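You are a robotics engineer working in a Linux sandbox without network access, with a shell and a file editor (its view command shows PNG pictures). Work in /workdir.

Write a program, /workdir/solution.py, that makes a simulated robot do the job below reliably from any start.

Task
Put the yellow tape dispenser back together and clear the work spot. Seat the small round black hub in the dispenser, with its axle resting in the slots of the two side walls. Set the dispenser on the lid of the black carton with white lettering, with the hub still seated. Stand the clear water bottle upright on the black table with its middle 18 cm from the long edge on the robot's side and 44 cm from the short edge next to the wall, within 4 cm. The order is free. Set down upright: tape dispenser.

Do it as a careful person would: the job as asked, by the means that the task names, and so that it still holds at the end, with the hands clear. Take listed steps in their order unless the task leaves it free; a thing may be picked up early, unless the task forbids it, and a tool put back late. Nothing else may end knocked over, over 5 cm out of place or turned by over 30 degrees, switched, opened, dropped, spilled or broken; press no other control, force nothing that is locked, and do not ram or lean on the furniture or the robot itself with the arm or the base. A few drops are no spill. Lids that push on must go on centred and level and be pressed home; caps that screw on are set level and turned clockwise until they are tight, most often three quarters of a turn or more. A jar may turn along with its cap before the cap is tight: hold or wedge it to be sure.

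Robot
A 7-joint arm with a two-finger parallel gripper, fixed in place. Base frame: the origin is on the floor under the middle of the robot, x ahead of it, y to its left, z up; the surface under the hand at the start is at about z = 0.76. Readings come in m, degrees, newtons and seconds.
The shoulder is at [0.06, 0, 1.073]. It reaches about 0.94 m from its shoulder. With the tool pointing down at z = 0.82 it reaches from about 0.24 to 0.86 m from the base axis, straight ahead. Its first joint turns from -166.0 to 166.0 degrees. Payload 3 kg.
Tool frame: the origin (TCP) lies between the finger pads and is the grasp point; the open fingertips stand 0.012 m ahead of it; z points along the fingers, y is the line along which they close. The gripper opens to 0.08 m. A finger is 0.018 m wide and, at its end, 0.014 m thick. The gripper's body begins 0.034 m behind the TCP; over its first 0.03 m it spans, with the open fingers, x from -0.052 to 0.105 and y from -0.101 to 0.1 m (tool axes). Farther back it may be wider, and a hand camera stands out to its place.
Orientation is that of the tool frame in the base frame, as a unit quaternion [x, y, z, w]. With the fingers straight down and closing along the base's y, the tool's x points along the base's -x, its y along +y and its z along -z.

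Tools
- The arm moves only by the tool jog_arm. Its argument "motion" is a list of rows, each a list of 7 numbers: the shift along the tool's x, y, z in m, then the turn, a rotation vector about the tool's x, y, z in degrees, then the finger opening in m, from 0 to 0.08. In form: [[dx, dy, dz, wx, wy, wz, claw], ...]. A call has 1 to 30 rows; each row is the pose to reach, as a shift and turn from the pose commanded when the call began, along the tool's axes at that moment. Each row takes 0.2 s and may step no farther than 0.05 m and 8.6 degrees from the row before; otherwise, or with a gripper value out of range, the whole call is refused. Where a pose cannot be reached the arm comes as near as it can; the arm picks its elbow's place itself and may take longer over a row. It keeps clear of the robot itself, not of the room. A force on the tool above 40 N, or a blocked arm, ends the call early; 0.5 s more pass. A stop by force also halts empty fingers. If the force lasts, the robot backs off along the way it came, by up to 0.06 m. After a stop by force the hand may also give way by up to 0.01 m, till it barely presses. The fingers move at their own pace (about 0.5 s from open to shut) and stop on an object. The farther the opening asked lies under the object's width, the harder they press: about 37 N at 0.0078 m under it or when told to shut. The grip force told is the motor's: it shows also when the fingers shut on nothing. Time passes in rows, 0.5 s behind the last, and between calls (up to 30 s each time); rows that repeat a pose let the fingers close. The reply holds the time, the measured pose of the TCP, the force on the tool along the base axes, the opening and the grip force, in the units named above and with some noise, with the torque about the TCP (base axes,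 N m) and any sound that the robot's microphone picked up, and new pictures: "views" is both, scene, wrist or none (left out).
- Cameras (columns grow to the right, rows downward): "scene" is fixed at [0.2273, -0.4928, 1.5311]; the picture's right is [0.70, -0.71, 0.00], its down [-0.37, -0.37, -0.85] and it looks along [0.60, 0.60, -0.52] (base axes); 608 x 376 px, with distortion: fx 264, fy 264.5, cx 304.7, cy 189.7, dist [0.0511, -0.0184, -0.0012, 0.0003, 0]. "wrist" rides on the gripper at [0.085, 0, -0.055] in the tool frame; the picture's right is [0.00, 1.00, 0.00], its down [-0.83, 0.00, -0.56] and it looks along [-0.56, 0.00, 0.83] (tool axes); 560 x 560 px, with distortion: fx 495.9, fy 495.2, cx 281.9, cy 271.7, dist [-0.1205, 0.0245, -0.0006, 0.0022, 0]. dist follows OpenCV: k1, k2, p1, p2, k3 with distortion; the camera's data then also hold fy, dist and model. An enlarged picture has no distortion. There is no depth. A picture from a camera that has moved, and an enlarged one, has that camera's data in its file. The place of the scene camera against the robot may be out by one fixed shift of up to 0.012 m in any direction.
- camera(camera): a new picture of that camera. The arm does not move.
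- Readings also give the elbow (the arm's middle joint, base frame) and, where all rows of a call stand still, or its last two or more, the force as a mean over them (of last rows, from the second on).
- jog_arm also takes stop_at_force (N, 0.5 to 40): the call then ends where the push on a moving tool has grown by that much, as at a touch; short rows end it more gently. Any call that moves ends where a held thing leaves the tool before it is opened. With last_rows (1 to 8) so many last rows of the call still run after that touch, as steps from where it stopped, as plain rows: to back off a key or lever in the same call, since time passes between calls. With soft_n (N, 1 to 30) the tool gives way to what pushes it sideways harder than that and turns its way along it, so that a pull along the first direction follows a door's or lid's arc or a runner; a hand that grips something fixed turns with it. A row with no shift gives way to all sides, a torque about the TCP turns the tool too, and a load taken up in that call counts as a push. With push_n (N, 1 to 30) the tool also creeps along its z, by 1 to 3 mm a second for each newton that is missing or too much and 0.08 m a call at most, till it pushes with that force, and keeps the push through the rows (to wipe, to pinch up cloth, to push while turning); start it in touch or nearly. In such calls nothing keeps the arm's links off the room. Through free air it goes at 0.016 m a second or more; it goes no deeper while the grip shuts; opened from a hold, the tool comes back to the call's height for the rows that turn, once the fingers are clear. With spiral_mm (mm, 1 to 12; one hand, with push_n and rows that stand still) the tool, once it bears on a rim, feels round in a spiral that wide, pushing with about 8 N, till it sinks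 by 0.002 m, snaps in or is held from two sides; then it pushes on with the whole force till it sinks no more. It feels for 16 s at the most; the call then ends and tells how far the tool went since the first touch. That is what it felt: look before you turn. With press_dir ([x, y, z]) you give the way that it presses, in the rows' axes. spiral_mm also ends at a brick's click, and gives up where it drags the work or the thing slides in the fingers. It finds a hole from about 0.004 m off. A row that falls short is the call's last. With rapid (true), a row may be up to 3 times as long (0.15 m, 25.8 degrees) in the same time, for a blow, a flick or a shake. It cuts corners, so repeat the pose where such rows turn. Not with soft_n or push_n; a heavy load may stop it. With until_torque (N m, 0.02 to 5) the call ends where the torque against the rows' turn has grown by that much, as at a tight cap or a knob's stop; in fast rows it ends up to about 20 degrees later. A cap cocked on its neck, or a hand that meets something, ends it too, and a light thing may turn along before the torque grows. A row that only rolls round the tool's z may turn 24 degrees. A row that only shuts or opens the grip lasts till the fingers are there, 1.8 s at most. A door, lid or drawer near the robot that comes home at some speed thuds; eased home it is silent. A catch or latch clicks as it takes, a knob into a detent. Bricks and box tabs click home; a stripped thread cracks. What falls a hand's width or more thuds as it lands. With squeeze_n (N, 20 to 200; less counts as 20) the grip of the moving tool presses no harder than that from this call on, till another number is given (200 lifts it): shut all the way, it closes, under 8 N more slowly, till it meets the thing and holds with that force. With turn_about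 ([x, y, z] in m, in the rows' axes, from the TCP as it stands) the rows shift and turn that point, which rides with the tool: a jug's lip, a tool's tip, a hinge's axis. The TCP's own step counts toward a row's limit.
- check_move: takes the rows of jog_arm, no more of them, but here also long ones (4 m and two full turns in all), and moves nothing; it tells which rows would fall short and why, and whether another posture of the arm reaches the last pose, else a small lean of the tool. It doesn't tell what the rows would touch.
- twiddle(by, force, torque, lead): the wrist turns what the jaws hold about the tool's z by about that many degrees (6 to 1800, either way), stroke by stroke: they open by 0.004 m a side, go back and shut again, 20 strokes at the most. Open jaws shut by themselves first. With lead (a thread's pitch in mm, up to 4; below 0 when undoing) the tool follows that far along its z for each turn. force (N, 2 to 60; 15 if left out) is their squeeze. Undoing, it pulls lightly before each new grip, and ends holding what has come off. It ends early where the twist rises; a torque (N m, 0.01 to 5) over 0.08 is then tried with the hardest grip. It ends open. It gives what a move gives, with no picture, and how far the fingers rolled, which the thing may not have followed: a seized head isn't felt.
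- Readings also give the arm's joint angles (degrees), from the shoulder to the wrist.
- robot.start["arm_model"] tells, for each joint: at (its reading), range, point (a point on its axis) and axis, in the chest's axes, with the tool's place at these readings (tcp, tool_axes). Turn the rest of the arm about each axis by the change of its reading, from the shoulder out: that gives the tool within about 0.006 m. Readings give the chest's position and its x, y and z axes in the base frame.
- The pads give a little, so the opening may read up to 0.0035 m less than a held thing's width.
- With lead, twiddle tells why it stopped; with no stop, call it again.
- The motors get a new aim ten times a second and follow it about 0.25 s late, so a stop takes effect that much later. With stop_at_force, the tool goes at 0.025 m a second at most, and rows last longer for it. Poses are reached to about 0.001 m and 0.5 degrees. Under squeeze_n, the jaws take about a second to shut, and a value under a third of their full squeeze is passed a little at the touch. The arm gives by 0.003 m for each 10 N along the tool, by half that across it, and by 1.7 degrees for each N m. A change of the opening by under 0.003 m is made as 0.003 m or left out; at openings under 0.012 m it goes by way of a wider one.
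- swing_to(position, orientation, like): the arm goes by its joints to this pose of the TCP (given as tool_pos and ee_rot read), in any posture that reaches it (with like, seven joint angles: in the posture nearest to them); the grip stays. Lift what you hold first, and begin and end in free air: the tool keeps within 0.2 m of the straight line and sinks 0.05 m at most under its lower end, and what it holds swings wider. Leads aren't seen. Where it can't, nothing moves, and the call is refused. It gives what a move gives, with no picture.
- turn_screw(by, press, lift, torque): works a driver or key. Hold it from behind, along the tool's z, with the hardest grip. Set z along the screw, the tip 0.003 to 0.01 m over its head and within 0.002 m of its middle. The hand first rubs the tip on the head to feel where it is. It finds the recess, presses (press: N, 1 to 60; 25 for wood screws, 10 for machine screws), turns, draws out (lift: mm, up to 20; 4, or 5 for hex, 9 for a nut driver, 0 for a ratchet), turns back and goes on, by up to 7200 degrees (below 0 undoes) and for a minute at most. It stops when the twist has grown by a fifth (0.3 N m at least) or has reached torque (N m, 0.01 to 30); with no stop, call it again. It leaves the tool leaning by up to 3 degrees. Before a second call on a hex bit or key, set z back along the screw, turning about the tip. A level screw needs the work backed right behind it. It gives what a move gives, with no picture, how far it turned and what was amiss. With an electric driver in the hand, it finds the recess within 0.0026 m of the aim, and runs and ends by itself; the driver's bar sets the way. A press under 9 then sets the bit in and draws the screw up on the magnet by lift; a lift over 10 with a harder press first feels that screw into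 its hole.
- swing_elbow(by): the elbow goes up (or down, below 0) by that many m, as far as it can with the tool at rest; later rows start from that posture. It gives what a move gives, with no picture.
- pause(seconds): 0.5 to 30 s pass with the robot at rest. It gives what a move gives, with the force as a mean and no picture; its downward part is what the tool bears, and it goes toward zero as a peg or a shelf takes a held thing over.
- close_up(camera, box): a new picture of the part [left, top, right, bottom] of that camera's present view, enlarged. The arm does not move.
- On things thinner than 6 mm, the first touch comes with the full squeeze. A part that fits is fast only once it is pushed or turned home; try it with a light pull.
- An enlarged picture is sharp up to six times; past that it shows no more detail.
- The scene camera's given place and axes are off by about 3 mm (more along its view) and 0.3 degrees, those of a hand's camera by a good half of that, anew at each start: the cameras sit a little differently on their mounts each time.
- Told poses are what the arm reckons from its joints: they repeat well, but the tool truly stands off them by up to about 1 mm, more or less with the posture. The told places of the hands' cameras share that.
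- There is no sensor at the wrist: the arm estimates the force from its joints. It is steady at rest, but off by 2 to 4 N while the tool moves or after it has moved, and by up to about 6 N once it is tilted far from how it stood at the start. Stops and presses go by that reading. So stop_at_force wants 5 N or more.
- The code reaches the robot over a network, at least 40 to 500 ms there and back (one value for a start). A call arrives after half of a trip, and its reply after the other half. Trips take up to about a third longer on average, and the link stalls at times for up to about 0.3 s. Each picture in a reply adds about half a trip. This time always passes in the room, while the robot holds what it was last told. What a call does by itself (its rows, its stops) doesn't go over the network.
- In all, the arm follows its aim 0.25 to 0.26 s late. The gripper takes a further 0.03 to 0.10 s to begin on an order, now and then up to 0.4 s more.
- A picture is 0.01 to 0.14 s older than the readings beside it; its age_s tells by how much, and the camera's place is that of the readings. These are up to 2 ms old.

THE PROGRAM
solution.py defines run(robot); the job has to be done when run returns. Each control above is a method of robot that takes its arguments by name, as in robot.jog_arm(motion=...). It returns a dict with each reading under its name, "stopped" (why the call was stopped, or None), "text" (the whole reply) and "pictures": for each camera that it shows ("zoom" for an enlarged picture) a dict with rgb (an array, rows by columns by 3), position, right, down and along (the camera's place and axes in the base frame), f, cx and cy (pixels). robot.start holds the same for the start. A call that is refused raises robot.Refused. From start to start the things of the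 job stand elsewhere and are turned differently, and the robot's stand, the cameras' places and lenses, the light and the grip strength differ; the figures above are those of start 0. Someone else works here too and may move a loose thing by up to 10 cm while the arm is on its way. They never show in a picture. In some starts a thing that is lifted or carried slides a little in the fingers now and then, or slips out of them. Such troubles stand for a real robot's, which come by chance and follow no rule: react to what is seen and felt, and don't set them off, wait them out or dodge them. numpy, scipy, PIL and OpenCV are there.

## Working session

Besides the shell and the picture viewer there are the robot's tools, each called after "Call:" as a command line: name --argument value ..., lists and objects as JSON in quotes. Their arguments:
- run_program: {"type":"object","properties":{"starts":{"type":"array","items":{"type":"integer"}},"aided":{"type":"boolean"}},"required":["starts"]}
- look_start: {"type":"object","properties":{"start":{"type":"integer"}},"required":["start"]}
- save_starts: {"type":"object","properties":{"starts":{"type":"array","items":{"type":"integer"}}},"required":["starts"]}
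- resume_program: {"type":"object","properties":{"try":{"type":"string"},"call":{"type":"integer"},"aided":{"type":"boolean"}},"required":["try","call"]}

Start 0 reads:
clock: 0.0
tool_pos: [0.466, -0.1665, 1.3309]
ee_rot: [0.0, 1.0, 0.0, 0.0]
ft_force: [0.0, 0.0, 0.0]
ft_torque: [0.0, 0.0, 0.0]
finger_gap: 0.0799
grasp_force: 0.1
joint angles: [-15.8, -17.7, -5.1, 99.1, -1.6, 98.5, -20.8]
elbow: [0.0409, -0.002, 1.399]
chest position: [-0.0, 0.0002, 1.0727]
chest axes: [[1.0, 0.0, 0.0], [0.0, 1.0, 0.0], [0.0, 0.0, 1.0]]
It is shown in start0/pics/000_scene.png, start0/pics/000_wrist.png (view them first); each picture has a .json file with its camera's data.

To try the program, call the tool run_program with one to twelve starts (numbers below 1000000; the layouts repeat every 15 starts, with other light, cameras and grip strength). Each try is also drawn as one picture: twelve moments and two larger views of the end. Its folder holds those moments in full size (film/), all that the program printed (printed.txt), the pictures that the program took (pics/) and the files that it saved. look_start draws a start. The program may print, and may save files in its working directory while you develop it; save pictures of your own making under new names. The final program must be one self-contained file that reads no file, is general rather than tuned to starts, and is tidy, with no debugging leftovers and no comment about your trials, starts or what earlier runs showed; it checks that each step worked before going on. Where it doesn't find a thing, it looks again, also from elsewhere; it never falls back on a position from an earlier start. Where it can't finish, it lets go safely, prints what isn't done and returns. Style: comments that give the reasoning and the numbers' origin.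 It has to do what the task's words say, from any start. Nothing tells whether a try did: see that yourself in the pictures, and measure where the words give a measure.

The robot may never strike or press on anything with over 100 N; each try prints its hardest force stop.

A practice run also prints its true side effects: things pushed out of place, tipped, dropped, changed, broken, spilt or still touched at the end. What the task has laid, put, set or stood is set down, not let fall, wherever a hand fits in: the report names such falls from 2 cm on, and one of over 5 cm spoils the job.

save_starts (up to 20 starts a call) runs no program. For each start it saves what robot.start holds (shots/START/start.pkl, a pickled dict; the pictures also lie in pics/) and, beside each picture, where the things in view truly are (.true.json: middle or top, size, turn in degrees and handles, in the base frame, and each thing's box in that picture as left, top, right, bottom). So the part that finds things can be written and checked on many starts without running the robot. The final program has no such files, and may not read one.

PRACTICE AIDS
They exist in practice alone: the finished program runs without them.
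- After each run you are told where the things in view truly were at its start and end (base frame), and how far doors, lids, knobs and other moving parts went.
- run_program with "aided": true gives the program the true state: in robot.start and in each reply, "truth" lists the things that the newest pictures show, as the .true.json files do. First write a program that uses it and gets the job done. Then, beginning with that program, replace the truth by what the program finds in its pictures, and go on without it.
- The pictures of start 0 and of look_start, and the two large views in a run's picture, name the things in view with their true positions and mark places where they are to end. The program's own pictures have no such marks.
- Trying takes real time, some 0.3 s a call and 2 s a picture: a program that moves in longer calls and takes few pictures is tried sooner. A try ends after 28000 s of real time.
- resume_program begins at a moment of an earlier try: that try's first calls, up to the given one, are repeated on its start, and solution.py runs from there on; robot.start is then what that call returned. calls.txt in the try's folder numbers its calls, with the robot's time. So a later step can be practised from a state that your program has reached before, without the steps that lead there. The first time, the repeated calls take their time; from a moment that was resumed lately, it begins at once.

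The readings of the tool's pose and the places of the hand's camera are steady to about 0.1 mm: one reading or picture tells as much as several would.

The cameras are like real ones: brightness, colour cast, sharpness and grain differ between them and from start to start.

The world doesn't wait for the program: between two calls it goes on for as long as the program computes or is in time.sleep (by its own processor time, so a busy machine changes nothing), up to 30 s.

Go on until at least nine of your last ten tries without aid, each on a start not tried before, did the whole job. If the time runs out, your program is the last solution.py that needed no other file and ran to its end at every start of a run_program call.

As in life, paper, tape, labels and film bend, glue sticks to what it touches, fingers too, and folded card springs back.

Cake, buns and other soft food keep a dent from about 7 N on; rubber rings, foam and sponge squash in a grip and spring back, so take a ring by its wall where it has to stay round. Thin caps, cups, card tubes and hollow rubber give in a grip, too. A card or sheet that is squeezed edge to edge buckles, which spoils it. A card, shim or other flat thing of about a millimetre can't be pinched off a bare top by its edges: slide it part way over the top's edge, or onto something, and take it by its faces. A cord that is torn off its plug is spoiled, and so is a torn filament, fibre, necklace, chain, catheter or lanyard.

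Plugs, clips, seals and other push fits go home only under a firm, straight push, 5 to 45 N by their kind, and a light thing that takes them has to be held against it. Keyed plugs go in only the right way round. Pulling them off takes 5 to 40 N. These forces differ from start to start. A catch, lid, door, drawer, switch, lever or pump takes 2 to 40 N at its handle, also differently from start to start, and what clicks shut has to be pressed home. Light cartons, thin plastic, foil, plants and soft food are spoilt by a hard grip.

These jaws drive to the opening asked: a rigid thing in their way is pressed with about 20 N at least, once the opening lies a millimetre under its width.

```bash
cd /workdir; ls -laR . | head -50; cat start0/pics/*.json; nproc; python3 -c "import cv2, scipy, numpy; print(cv2.__version__, scipy.__version__, numpy.__version__)"
```

```text
.:
total 16
drwxr-xr-x  4 agent agent 4096 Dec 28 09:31 .
drwxr-xr-x 22 root  root  4096 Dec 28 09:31 ..
drwxr-xr-x  2 agent agent 4096 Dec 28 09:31 pics
drwxr-xr-x  3 agent agent 4096 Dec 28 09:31 start0

./pics:
total 8
drwxr-xr-x 2 agent agent 4096 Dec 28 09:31 .
drwxr-xr-x 4 agent agent 4096 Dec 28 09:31 ..

./start0:
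total 12
drwxr-xr-x 3 agent agent 4096 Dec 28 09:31 .
drwxr-xr-x 4 agent agent 4096 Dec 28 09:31 ..
drwxr-xr-x 2 agent agent 4096 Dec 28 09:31 pics

./start0/pics:
total 748
drwxr-xr-x 2 agent agent   4096 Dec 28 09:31 .
drwxr-xr-x 3 agent agent   4096 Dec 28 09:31 ..
-rw-r--r-- 1 agent agent    278 Jan  1  1970 000_scene.json
-rw-r--r-- 1 agent agent 295111 Jan  1  1970 000_scene.png
-rw-r--r-- 1 agent agent    274 Jan  1  1970 000_wrist.json
-rw-r--r-- 1 agent agent 449027 Jan  1  1970 000_wrist.png
{"position": [0.2273, -0.4928, 1.5311], "right": [0.7048, -0.7094, 0.0], "down": [-0.3707, -0.3683, -0.8526], "along": [0.6048, 0.6009, -0.5226], "f": 264.0, "cx": 304.7, "cy": 189.7, "fy": 264.5, "dist": [0.0511, -0.0184, -0.0012, 0.0003, 0], "model": "radial", "age_s": 0.021}{"position": [0.3807, -0.1669, 1.3867], "right": [0.0004, 1.0, -0.0015], "down": [0.8258, 0.0006, 0.564], "along": [0.564, -0.0015, -0.8258], "f": 495.9, "cx": 281.9, "cy": 271.7, "fy": 495.2, "dist": [-0.1205, 0.0245, -0.0006, 0.0022, 0], "model": "radial", "age_s": 0.024}2
4.12.0 1.16.1 2.3.5
```

View /workdir/start0/pics/000_scene.png

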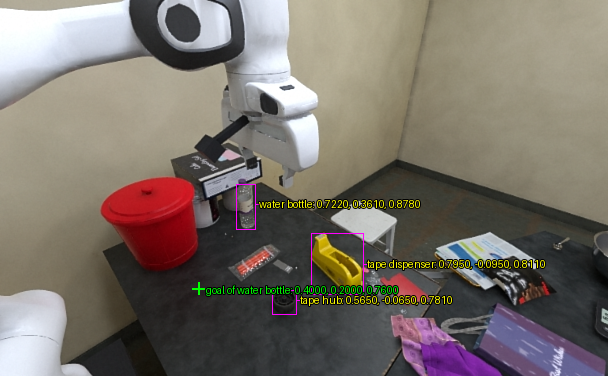

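View /workdir/start0/pics/000_wrist.png

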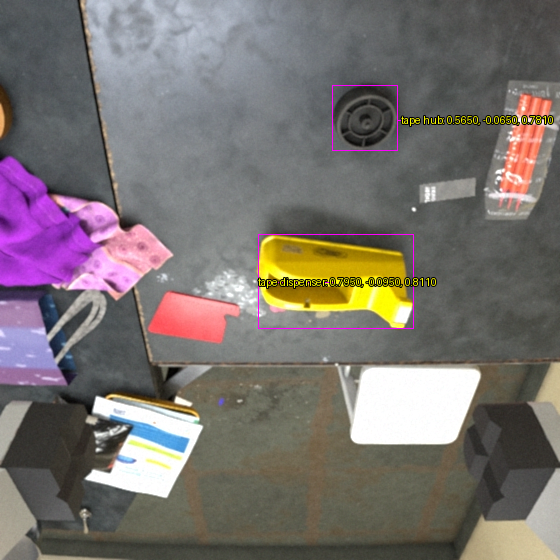

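Call:
save_starts --starts '[0,1,2,3,4,5,6,7,8,9,10,11,12,13,14]'

```text
shots/0: start.pkl, pics/000_scene.true.json, pics/000_wrist.true.json
shots/1: start.pkl, pics/000_scene.true.json, pics/000_wrist.true.json
shots/2: start.pkl, pics/000_scene.true.json, pics/000_wrist.true.json
shots/3: start.pkl, pics/000_scene.true.json, pics/000_wrist.true.json
shots/4: start.pkl, pics/000_scene.true.json, pics/000_wrist.true.json
shots/5: start.pkl, pics/000_scene.true.json, pics/000_wrist.true.json
shots/6: start.pkl, pics/000_scene.true.json, pics/000_wrist.true.json
shots/7: start.pkl, pics/000_scene.true.json, pics/000_wrist.true.json
shots/8: start.pkl, pics/000_scene.true.json, pics/000_wrist.true.json
shots/9: start.pkl, pics/000_scene.true.json, pics/000_wrist.true.json
shots/10: start.pkl, pics/000_scene.true.json, pics/000_wrist.true.json
shots/11: start.pkl, pics/000_scene.true.json, pics/000_wrist.true.json
shots/12: start.pkl, pics/000_scene.true.json, pics/000_wrist.true.json
shots/13: start.pkl, pics/000_scene.true.json, pics/000_wrist.true.json
shots/14: start.pkl, pics/000_scene.true.json, pics/000_wrist.true.json
```

Call:
look_start --start 1

```text
clock: 0.0
tool_pos: [0.3434, 0.3875, 1.3084]
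ee_rot: [0.0, 1.0, 0.0, 0.0]
ft_force: [0.0, 0.0, 0.0]
ft_torque: [0.0, 0.0, 0.0]
finger_gap: 0.0799
grasp_force: 0.1
joint angles: [51.9, -11.7, 1.6, 96.6, 0.4, 95.1, 53.5]
elbow: [0.0689, 0.015, 1.3992]
chest position: [0.0001, -0.0002, 1.0728]
chest axes: [[1.0, 0.0, 0.0], [0.0, 1.0, 0.0], [0.0, 0.0, 1.0]]
pictures: runs/002_start1/pics/000_scene.png, runs/002_start1/pics/000_wrist.png
```

```bash
cd /workdir; ls shots/0/pics; cat shots/0/pics/*.true.json; echo; python3 -c "
import pickle,pprint
d=pickle.load(open('shots/0/start.pkl','rb'))
for k,v in d.items():
    if k=='pictures':
        for c,p in v.items(): print(c,{a:(b if a!='rgb' else b.shape) for a,b in p.items()})
    else: print(k,v)
"
for i in $(seq 0 14); do echo $i; cat shots/$i/pics/000_scene.true.json; echo; done
```

```text
000_scene.json
000_scene.png
000_scene.true.json
000_wrist.json
000_wrist.png
000_wrist.true.json
{"time_s": 0.0, "things": [{"name": "tape hub", "centre": [0.565, -0.065, 0.781], "size": [0.075, 0.075, 0.043], "yaw": 120.0, "tilt": 13, "foot_top_z": [0.752, 0.81], "box": [272, 290, 296, 314]}, {"name": "tape dispenser", "centre": [0.795, -0.095, 0.811], "size": [0.081, 0.207, 0.102], "yaw": 171.0, "tilt": 0, "foot_top_z": [0.76, 0.861], "box": [311, 233, 363, 294]}, {"name": "water bottle", "centre": [0.722, 0.361, 0.878], "size": [0.061, 0.059, 0.235], "yaw": 38.0, "tilt": 0, "foot_top_z": [0.76, 0.995], "box": [236, 184, 255, 229]}, {"name": "black work table", "top": [0.61, -0.187, 0.76], "size": [1.645, 0.77], "yaw": 90.0}]}{"time_s": 0.0, "things": [{"name": "tape hub", "centre": [0.565, -0.065, 0.781], "size": [0.075, 0.075, 0.043], "yaw": 120.0, "tilt": 13, "foot_top_z": [0.752, 0.81], "box": [332, 85, 397, 150]}, {"name": "tape dispenser", "centre": [0.795, -0.095, 0.811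], "size": [0.081, 0.207, 0.102], "yaw": 171.0, "tilt": 0, "foot_top_z": [0.76, 0.861], "box": [258, 234, 413, 328]}, {"name": "water bottle", "centre": [0.722, 0.361, 0.878], "size": [0.061, 0.059, 0.235], "yaw": 38.0, "tilt": 0, "foot_top_z": [0.76, 0.995]}, {"name": "black work table", "top": [0.61, -0.187, 0.76], "size": [1.645, 0.77], "yaw": 90.0}]}
stopped None
text clock: 0.0
tool_pos: [0.466, -0.1665, 1.3309]
ee_rot: [0.0, 1.0, 0.0, 0.0]
ft_force: [0.0, 0.0, 0.0]
ft_torque: [0.0, 0.0, 0.0]
finger_gap: 0.0799
grasp_force: 0.1
joint angles: [-15.8, -17.7, -5.1, 99.1, -1.6, 98.5, -20.8]
elbow: [0.0409, -0.002, 1.399]
chest position: [-0.0, 0.0002, 1.0727]
chest axes: [[1.0, 0.0, 0.0], [0.0, 1.0, 0.0], [0.0, 0.0, 1.0]]
clock 0.0
tool_pos [0.466, -0.1665, 1.3309]
ee_rot [0.0, 1.0, 0.0, 0.0]
ft_force [0.0, 0.0, 0.0]
ft_torque [0.0, 0.0, 0.0]
finger_gap 0.0799
grasp_force 0.1
joint angles [-15.8, -17.7, -5.1, 99.1, -1.6, 98.5, -20.8]
elbow [0.0409, -0.002, 1.399]
chest position [-0.0, 0.0002, 1.0727]
chest axes [[1.0, 0.0, 0.0], [0.0, 1.0, 0.0], [0.0, 0.0, 1.0]]
scene {'position': array([ 0.2273, -0.4928,  1.5311]), 'right': array([ 0.7048, -0.7094,  0.    ]), 'down': array([-0.3707, -0.3683, -0.8526]), 'along': array([ 0.6048,  0.6009, -0.5226]), 'f': 264.0, 'cx': 304.7, 'cy': 189.7, 'fy': 264.5, 'dist': array([ 0.0511, -0.0184, -0.0012,  0.0003,  0.    ]), 'model': 'radial', 'age_s': 0.021, 'rgb': (376, 608, 3)}
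wrist {'position': array([ 0.3807, -0.1669,  1.3867]), 'right': array([ 4.0e-04,  1.0e+00, -1.5e-03]), 'down': array([8.258e-01, 6.000e-04, 5.640e-01]), 'along': array([ 0.564 , -0.0015, -0.8258]), 'f': 495.9, 'cx': 281.9, 'cy': 271.7, 'fy': 495.2, 'dist': array([-0.1205,  0.0245, -0.0006,  0.0022,  0.    ]), 'model': 'radial', 'age_s': 0.024, 'rgb': (560, 560, 3)}
arm_model {'at': [-15.77, -17.68, -5.09, 99.06, -1.59, 98.49, -20.81], 'range': [[-164.0, 164.0], [-99.0, 99.0], [-164.0, 164.0], [6.0, 174.0], [-164.0, 164.0], [-33.0, 179.0], [-209.0, 119.0]], 'point': [[0.06, 0.0, 0.0], [0.06, 0.0, 0.0], [-0.0323, 0.0261, 0.3011], [0.041, -0.0023, 0.326], [0.3836, -0.1351, 0.4647], [0.3836, -0.1351, 0.4647], [0.466, -0.1666, 0.3578]], 'axis': [[0.0, 0.0, 1.0], [0.2717, 0.9624, 0.0], [-0.2922, 0.0825, 0.9528], [0.352, 0.9356, 0.0269], [0.9241, -0.352, 0.1486], [0.356, 0.9345, -0.0005], [0.0008, -0.0008, -1.0]], 'slides': [False, False, False, False, False, False, False], 'tcp': [0.466, -0.1667, 0.2578], 'tool_axes': [[-1.0, 0.0008, -0.0008], [0.0008, 1.0, -0.0008], [0.0008, -0.0008, -1.0]]}
0
{"time_s": 0.0, "things": [{"name": "tape hub", "centre": [0.565, -0.065, 0.781], "size": [0.075, 0.075, 0.043], "yaw": 120.0, "tilt": 13, "foot_top_z": [0.752, 0.81], "box": [272, 290, 296, 314]}, {"name": "tape dispenser", "centre": [0.795, -0.095, 0.811], "size": [0.081, 0.207, 0.102], "yaw": 171.0, "tilt": 0, "foot_top_z": [0.76, 0.861], "box": [311, 233, 363, 294]}, {"name": "water bottle", "centre": [0.722, 0.361, 0.878], "size": [0.061, 0.059, 0.235], "yaw": 38.0, "tilt": 0, "foot_top_z": [0.76, 0.995], "box": [236, 184, 255, 229]}, {"name": "black work table", "top": [0.61, -0.187, 0.76], "size": [1.645, 0.77], "yaw": 90.0}]}
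1
{"time_s": 0.0, "things": [{"name": "tape hub", "centre": [0.565, -0.115, 0.781], "size": [0.075, 0.075, 0.043], "yaw": 120.0, "tilt": 13, "foot_top_z": [0.752, 0.81], "box": [304, 314, 328, 337]}, {"name": "dispenser hub seat", "top": [0.876, 0.103, 0.796], "size": [0.046, 0.077], "yaw": -83.0}, {"name": "tape dispenser", "centre": [0.843, 0.099, 0.811], "size": [0.081, 0.207, 0.102], "yaw": -83.0, "tilt": 0, "foot_top_z": [0.76, 0.861], "box": [319, 249, 362, 284]}, {"name": "carton top", "top": [0.719, 0.498, 1.034], "size": [0.24, 0.26], "yaw": 90.0}, {"name": "water bottle", "centre": [0.722, 0.311, 0.878], "size": [0.061, 0.059, 0.235], "yaw": 38.0, "tilt": 0, "foot_top_z": [0.76, 0.995], "box": [291, 218, 304, 261]}, {"name": "black work table", "top": [0.61, -0.237, 0.76], "size": [1.645, 0.77], "yaw": 90.0}, {"name": "bucket lid", "centre": [0.406, 0.403, 1.038], "size": [0.286, 0.286, 0.043], "yaw": 90.0, "tilt": 0, "foot_top_z": [1.016, 1.059], "handles": [[0.406, 0.403, 1.054]], "box": [192, 206, 259, 229]}, {"name": "red bucket", "centre": [0.406, 0.403, 0.888], "size": [0.268, 0.261, 0.255], "yaw": 90.0, "tilt": 0, "foot_top_z": [0.76, 1.015], "box": [192, 216, 259, 279]}]}
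2
{"time_s": 0.0, "things": [{"name": "tape hub", "centre": [0.565, -0.165, 0.781], "size": [0.075, 0.075, 0.043], "yaw": 120.0, "tilt": 13, "foot_top_z": [0.752, 0.81], "box": [398, 346, 437, 391]}, {"name": "dispenser hub seat", "top": [0.952, -0.016, 0.796], "size": [0.046, 0.077], "yaw": -7.0}, {"name": "tape dispenser", "centre": [0.948, -0.049, 0.811], "size": [0.081, 0.207, 0.102], "yaw": -7.0, "tilt": 0, "foot_top_z": [0.76, 0.861], "box": [543, 314, 621, 389]}, {"name": "carton top", "top": [0.719, 0.448, 1.034], "size": [0.24, 0.26], "yaw": 90.0}, {"name": "water bottle", "centre": [0.722, 0.261, 0.878], "size": [0.061, 0.059, 0.235], "yaw": 38.0, "tilt": 0, "foot_top_z": [0.76, 0.995], "box": [435, 210, 471, 264]}, {"name": "bucket lid", "centre": [0.406, 0.353, 1.038], "size": [0.286, 0.286, 0.043], "yaw": 90.0, "tilt": 0, "foot_top_z": [1.016, 1.059], "handles": [[0.406, 0.353, 1.054]], "box": [334, 165, 407, 195]}, {"name": "bottle cap", "centre": [0.722, 0.261, 0.991], "size": [0.031, 0.03, 0.014], "yaw": 38.0, "tilt": 0, "foot_top_z": [0.984, 0.998], "box": [458, 204, 470, 212]}, {"name": "red bucket", "centre": [0.406, 0.353, 0.888], "size": [0.268, 0.261, 0.255], "yaw": 90.0, "tilt": 0, "foot_top_z": [0.76, 1.015], "box": [334, 180, 406, 244]}, {"name": "carton lid", "centre": [0.719, 0.446, 1.033], "handles": [[0.719, 0.31, 1.033]], "moves": "turns", "axis": [-1.0, 0.0, 0.0], "pivot": [0.719, 0.583, 1.033], "now": -0.0, "shut_open": [0.0, 115.0], "box": [408, 160, 515, 197]}, {"name": "berry filling pail lid", "centre": [0.603, 0.452, 0.936], "size": [0.174, 0.174, 0.007], "yaw": 82.0, "tilt": 0, "foot_top_z": [0.932, 0.939], "box": [399, 189, 409, 203]}]}
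3
{"time_s": 0.0, "things": [{"name": "tape hub", "centre": [0.354, -0.445, 0.781], "size": [0.075, 0.075, 0.043], "yaw": 75.0, "tilt": 13, "foot_top_z": [0.752, 0.81], "box": [317, 300, 347, 332]}, {"name": "dispenser hub seat", "top": [0.676, -0.62, 0.796], "size": [0.046, 0.077], "yaw": -58.0}, {"name": "tape dispenser", "centre": [0.648, -0.637, 0.811], "size": [0.081, 0.207, 0.102], "yaw": -58.0, "tilt": 0, "foot_top_z": [0.76, 0.861], "box": [422, 254, 481, 335]}, {"name": "carton top", "top": [0.896, -0.121, 1.034], "size": [0.24, 0.26], "yaw": 45.0}, {"name": "water bottle", "centre": [0.765, -0.255, 0.878], "size": [0.061, 0.059, 0.235], "yaw": -7.0, "tilt": 0, "foot_top_z": [0.76, 0.995], "box": [349, 176, 369, 225]}, {"name": "black work table", "top": [0.299, -0.564, 0.76], "size": [1.645, 0.77], "yaw": 45.0}]}
4
{"time_s": 0.0, "things": [{"name": "tape hub", "centre": [0.615, -0.065, 0.781], "size": [0.075, 0.075, 0.043], "yaw": 120.0, "tilt": 13, "foot_top_z": [0.752, 0.81], "box": [413, 264, 441, 290]}, {"name": "dispenser hub seat", "top": [0.921, -0.083, 0.796], "size": [0.046, 0.077], "yaw": -114.0}, {"name": "tape dispenser", "centre": [0.891, -0.069, 0.811], "size": [0.081, 0.207, 0.102], "yaw": -114.0, "tilt": 0, "foot_top_z": [0.76, 0.861], "box": [474, 246, 565, 304]}, {"name": "carton top", "top": [0.769, 0.548, 1.034], "size": [0.24, 0.26], "yaw": 90.0}, {"name": "water bottle", "centre": [0.772, 0.361, 0.878], "size": [0.061, 0.059, 0.235], "yaw": 38.0, "tilt": 0, "foot_top_z": [0.76, 0.995], "box": [416, 150, 446, 196]}, {"name": "black work table", "top": [0.66, -0.187, 0.76], "size": [1.645, 0.77], "yaw": 90.0}, {"name": "bucket lid", "centre": [0.456, 0.453, 1.038], "size": [0.286, 0.286, 0.043], "yaw": 90.0, "tilt": 0, "foot_top_z": [1.016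, 1.059], "handles": [[0.456, 0.453, 1.054]], "box": [323, 115, 394, 151]}]}
5
{"time_s": 0.0, "things": [{"name": "tape hub", "centre": [0.565, -0.015, 0.781], "size": [0.075, 0.075, 0.043], "yaw": 120.0, "tilt": 13, "foot_top_z": [0.752, 0.81], "box": [362, 255, 382, 273]}, {"name": "dispenser hub seat", "top": [0.885, 0.056, 0.796], "size": [0.046, 0.077], "yaw": -16.0}, {"name": "tape dispenser", "centre": [0.876, 0.024, 0.811], "size": [0.081, 0.207, 0.102], "yaw": -16.0, "tilt": 0, "foot_top_z": [0.76, 0.861], "box": [403, 213, 448, 257]}, {"name": "carton top", "top": [0.719, 0.598, 1.034], "size": [0.24, 0.26], "yaw": 90.0}, {"name": "water bottle", "centre": [0.722, 0.411, 0.878], "size": [0.061, 0.059, 0.235], "yaw": 38.0, "tilt": 0, "foot_top_z": [0.76, 0.995], "box": [340, 166, 354, 204]}, {"name": "black work table", "top": [0.61, -0.137, 0.76], "size": [1.645, 0.77], "yaw": 90.0}, {"name": "bucket lid", "centre": [0.406, 0.503, 1.038], "size": [0.286, 0.286, 0.043], "yaw": 90.0, "tilt": 0, "foot_top_z": [1.016, 1.059], "handles": [[0.406, 0.503, 1.054]], "box": [254, 150, 314, 179]}]}
6
{"time_s": 0.0, "things": [{"name": "tape hub", "centre": [0.565, -0.165, 0.781], "size": [0.075, 0.075, 0.043], "yaw": 120.0, "tilt": 13, "foot_top_z": [0.752, 0.81], "box": [376, 316, 410, 349]}, {"name": "dispenser hub seat", "top": [0.873, 0.102, 0.796], "size": [0.046, 0.077], "yaw": -180.0}, {"name": "tape dispenser", "centre": [0.873, 0.135, 0.811], "size": [0.081, 0.207, 0.102], "yaw": -180.0, "tilt": 0, "foot_top_z": [0.76, 0.861], "box": [387, 204, 441, 261]}, {"name": "carton top", "top": [0.719, 0.448, 1.034], "size": [0.24, 0.26], "yaw": 90.0}, {"name": "water bottle", "centre": [0.722, 0.261, 0.878], "size": [0.061, 0.059, 0.235], "yaw": 38.0, "tilt": 0, "foot_top_z":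 [0.76, 0.995], "box": [352, 180, 373, 234]}, {"name": "bucket lid", "centre": [0.406, 0.353, 1.038], "size": [0.286, 0.286, 0.043], "yaw": 90.0, "tilt": 0, "foot_top_z": [1.016, 1.059], "handles": [[0.406, 0.353, 1.054]], "box": [234, 158, 316, 191]}]}
7
{"time_s": 0.0, "things": [{"name": "tape hub", "centre": [0.615, -0.015, 0.781], "size": [0.075, 0.075, 0.043], "yaw": 120.0, "tilt": 13, "foot_top_z": [0.752, 0.81], "box": [480, 309, 512, 337]}, {"name": "dispenser hub seat", "top": [0.897, 0.226, 0.796], "size": [0.046, 0.077], "yaw": -5.0}, {"name": "tape dispenser", "centre": [0.894, 0.193, 0.811], "size": [0.081, 0.207, 0.102], "yaw": -5.0, "tilt": 0, "foot_top_z": [0.76, 0.861], "box": [511, 244, 581, 301]}, {"name": "carton top", "top": [0.769, 0.598, 1.034], "size": [0.24, 0.26], "yaw": 90.0}, {"name": "water bottle", "centre": [0.772, 0.411, 0.878], "size": [0.061, 0.059, 0.235], "yaw": 38.0, "tilt": 0, "foot_top_z": [0.76, 0.995], "box": [464, 191, 496, 239]}, {"name": "black work table", "top": [0.66, -0.137, 0.76], "size": [1.645, 0.77], "yaw": 90.0}]}
8
{"time_s": 0.0, "things": [{"name": "tape hub", "centre": [0.565, -0.115, 0.781], "size": [0.075, 0.075, 0.043], "yaw": 120.0, "tilt": 13, "foot_top_z": [0.752, 0.81], "box": [459, 308, 494, 340]}, {"name": "dispenser hub seat", "top": [0.857, 0.183, 0.796], "size": [0.046, 0.077], "yaw": -13.0}, {"name": "tape dispenser", "centre": [0.85, 0.151, 0.811], "size": [0.081, 0.207, 0.102], "yaw": -13.0, "tilt": 0, "foot_top_z": [0.76, 0.861], "box": [532, 234, 585, 301]}, {"name": "carton top", "top": [0.719, 0.498, 1.034], "size": [0.24, 0.26], "yaw": 90.0}, {"name": "water bottle", "centre": [0.722, 0.311, 0.878], "size": [0.061, 0.059, 0.235], "yaw": 38.0, "tilt": 0, "foot_top_z": [0.76, 0.995], "box": [484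, 181, 523, 235]}, {"name": "black work table", "top": [0.61, -0.237, 0.76], "size": [1.645, 0.77], "yaw": 90.0}]}
9
{"time_s": 0.0, "things": [{"name": "tape hub", "centre": [0.565, -0.165, 0.781], "size": [0.075, 0.075, 0.043], "yaw": 120.0, "tilt": 13, "foot_top_z": [0.752, 0.81], "box": [339, 273, 359, 293]}, {"name": "tape dispenser", "centre": [0.909, -0.08, 0.811], "size": [0.081, 0.207, 0.102], "yaw": -19.0, "tilt": 0, "foot_top_z": [0.76, 0.861], "box": [362, 211, 404, 251]}, {"name": "carton top", "top": [0.719, 0.448, 1.034], "size": [0.24, 0.26], "yaw": 90.0}, {"name": "water bottle", "centre": [0.722, 0.261, 0.878], "size": [0.061, 0.059, 0.235], "yaw": 38.0, "tilt": 0, "foot_top_z": [0.76, 0.995], "box": [298, 181, 312, 220]}, {"name": "black work table", "top": [0.61, -0.287, 0.76], "size": [1.645, 0.77], "yaw": 90.0}, {"name": "bucket lid", "centre": [0.406, 0.353, 1.038], "size": [0.286, 0.286, 0.043], "yaw": 90.0, "tilt": 0, "foot_top_z": [1.016, 1.059], "handles": [[0.406, 0.353, 1.054]], "box": [198, 173, 269, 209]}, {"name": "red bucket", "centre": [0.406, 0.353, 0.888], "size": [0.268, 0.261, 0.255], "yaw": 90.0, "tilt": 0, "foot_top_z": [0.76, 1.015], "box": [201, 190, 269, 251]}]}
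10
{"time_s": 0.0, "things": [{"name": "tape hub", "centre": [0.565, -0.115, 0.781], "size": [0.075, 0.075, 0.043], "yaw": 120.0, "tilt": 13, "foot_top_z": [0.752, 0.81], "box": [379, 320, 415, 355]}, {"name": "dispenser hub seat", "top": [0.866, 0.177, 0.796], "size": [0.046, 0.077], "yaw": 115.0}, {"name": "tape dispenser", "centre": [0.896, 0.192, 0.811], "size": [0.081, 0.207, 0.102], "yaw": 115.0, "tilt": 0, "foot_top_z": [0.76, 0.861], "box": [450, 233, 522, 285]}, {"name": "carton top", "top": [0.719, 0.498, 1.034], "size": [0.24, 0.26], "yaw": 90.0}, {"name": "water bottle", "centre": [0.722, 0.311, 0.878], "size": [0.061, 0.059, 0.235], "yaw": 38.0, "tilt": 0, "foot_top_z": [0.76, 0.995], "box": [409, 190, 435, 250]}, {"name": "black work table", "top": [0.61, -0.237, 0.76], "size": [1.645, 0.77], "yaw": 90.0}, {"name": "bucket lid", "centre": [0.406, 0.403, 1.038], "size": [0.286, 0.286, 0.043], "yaw": 90.0, "tilt": 0, "foot_top_z": [1.016, 1.059], "handles": [[0.406, 0.403, 1.054]], "box": [296, 157, 373, 183]}]}
11
{"time_s": 0.0, "things": [{"name": "tape hub", "centre": [0.389, -0.481, 0.781], "size": [0.075, 0.075, 0.043], "yaw": 75.0, "tilt": 13, "foot_top_z": [0.752, 0.81], "box": [336, 319, 370, 356]}, {"name": "dispenser hub seat", "top": [0.493, -0.6, 0.796], "size": [0.046, 0.077], "yaw": 57.0}, {"name": "tape dispenser", "centre": [0.521, -0.618, 0.811], "size": [0.081, 0.207, 0.102], "yaw": 57.0, "tilt": 0, "foot_top_z": [0.76, 0.861], "box": [384, 300, 491, 372]}, {"name": "carton top", "top": [0.931, -0.156, 1.034], "size": [0.24, 0.26], "yaw": 45.0}, {"name": "water bottle", "centre": [0.801, -0.291, 0.878], "size": [0.061, 0.059, 0.235], "yaw": -7.0, "tilt": 0, "foot_top_z": [0.76, 0.995], "box": [364, 180, 388, 235]}, {"name": "bucket lid", "centre":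 [0.643, -0.002, 1.038], "size": [0.286, 0.286, 0.043], "yaw": 45.0, "tilt": 0, "foot_top_z": [1.016, 1.059], "handles": [[0.643, -0.002, 1.054]], "box": [253, 147, 330, 178]}, {"name": "bottle cap", "centre": [0.801, -0.291, 0.991], "size": [0.031, 0.03, 0.014], "yaw": -7.0, "tilt": 0, "foot_top_z": [0.984, 0.998], "box": [376, 175, 386, 182]}]}
12
{"time_s": 0.0, "things": [{"name": "tape hub", "centre": [0.615, -0.065, 0.781], "size": [0.075, 0.075, 0.043], "yaw": 120.0, "tilt": 13, "foot_top_z": [0.752, 0.81], "box": [355, 305, 383, 329]}, {"name": "dispenser hub seat", "top": [0.926, -0.078, 0.796], "size": [0.046, 0.077], "yaw": -123.0}, {"name": "tape dispenser", "centre": [0.898, -0.059, 0.811], "size": [0.081, 0.207, 0.102], "yaw": -123.0, "tilt": 0, "foot_top_z": [0.76, 0.861], "box": [388, 255, 457, 294]}, {"name": "carton top", "top": [0.769, 0.548, 1.034], "size": [0.24, 0.26], "yaw": 90.0}, {"name": "water bottle", "centre": [0.772, 0.361, 0.878], "size": [0.061, 0.059, 0.235], "yaw": 38.0, "tilt": 0, "foot_top_z": [0.76, 0.995], "box": [307, 198, 323, 250]}, {"name": "black work table", "top": [0.66, -0.187, 0.76], "size": [1.645, 0.77], "yaw": 90.0}]}
13
{"time_s": 0.0, "things": [{"name": "tape hub", "centre": [0.565, -0.015, 0.781], "size": [0.075, 0.075, 0.043], "yaw": 120.0, "tilt": 13, "foot_top_z": [0.752, 0.81], "box": [475, 282, 506, 308]}, {"name": "dispenser hub seat", "top": [0.847, 0.136, 0.796], "size": [0.046, 0.077], "yaw": -172.0}, {"name": "tape dispenser", "centre": [0.843, 0.169, 0.811], "size": [0.081, 0.207, 0.102], "yaw": -172.0, "tilt": 0, "foot_top_z": [0.76, 0.861], "box": [522, 223, 597, 291]}, {"name": "carton top", "top": [0.719, 0.598, 1.034], "size": [0.24, 0.26], "yaw": 90.0}, {"name": "water bottle", "centre": [0.722, 0.411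, 0.878], "size": [0.061, 0.059, 0.235], "yaw": 38.0, "tilt": 0, "foot_top_z": [0.76, 0.995], "box": [482, 171, 522, 216]}, {"name": "black work table", "top": [0.61, -0.137, 0.76], "size": [1.645, 0.77], "yaw": 90.0}]}
14
{"time_s": 0.0, "things": [{"name": "tape hub", "centre": [0.565, -0.015, 0.781], "size": [0.075, 0.075, 0.043], "yaw": 120.0, "tilt": 13, "foot_top_z": [0.752, 0.81], "box": [211, 296, 236, 319]}, {"name": "tape dispenser", "centre": [0.877, 0.022, 0.811], "size": [0.081, 0.207, 0.102], "yaw": 176.0, "tilt": 0, "foot_top_z": [0.76, 0.861], "box": [251, 227, 295, 266]}, {"name": "carton top", "top": [0.719, 0.598, 1.034], "size": [0.24, 0.26], "yaw": 90.0}, {"name": "water bottle", "centre": [0.722, 0.411, 0.878], "size": [0.061, 0.059, 0.235], "yaw": 38.0, "tilt": 0, "foot_top_z": [0.76, 0.995], "box": [171, 207, 194, 253]}, {"name": "black work table", "top": [0.61, -0.137, 0.76], "size": [1.645, 0.77], "yaw": 90.0}, {"name": "bucket lid", "centre": [0.406, 0.503, 1.038], "size": [0.286, 0.286, 0.043], "yaw": 90.0, "tilt": 0, "foot_top_z": [1.016, 1.059], "handles": [[0.406, 0.503, 1.054]], "box": [-8, 208, 120, 255]}, {"name": "red bucket", "centre": [0.406, 0.503, 0.888], "size": [0.268, 0.261, 0.255], "yaw": 90.0, "tilt": 0, "foot_top_z": [0.76, 1.015], "box": [-4, 216, 127, 313]}]}
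```

```bash
cd /workdir; mkdir -p v; python3 -c "
from PIL import Image
for name,ids in (('a',range(0,8)),('b',range(8,15))):
    im=Image.new('RGB',(608*3,376*3))
    for k,i in enumerate(ids):
        im.paste(Image.open(f'shots/{i}/pics/000_scene.png'),(608*(k%3),376*(k//3)))
    im.save(f'v/scenes_{name}.png')
im=Image.new('RGB',(400*5,400*3))
for i in range(15):
    im.paste(Image.open(f'shots/{i}/pics/000_wrist.png').resize((400,400)),(400*(i%5),400*(i//5)))
im.save('v/wrists.png')
"
```

```text
(no output)
```

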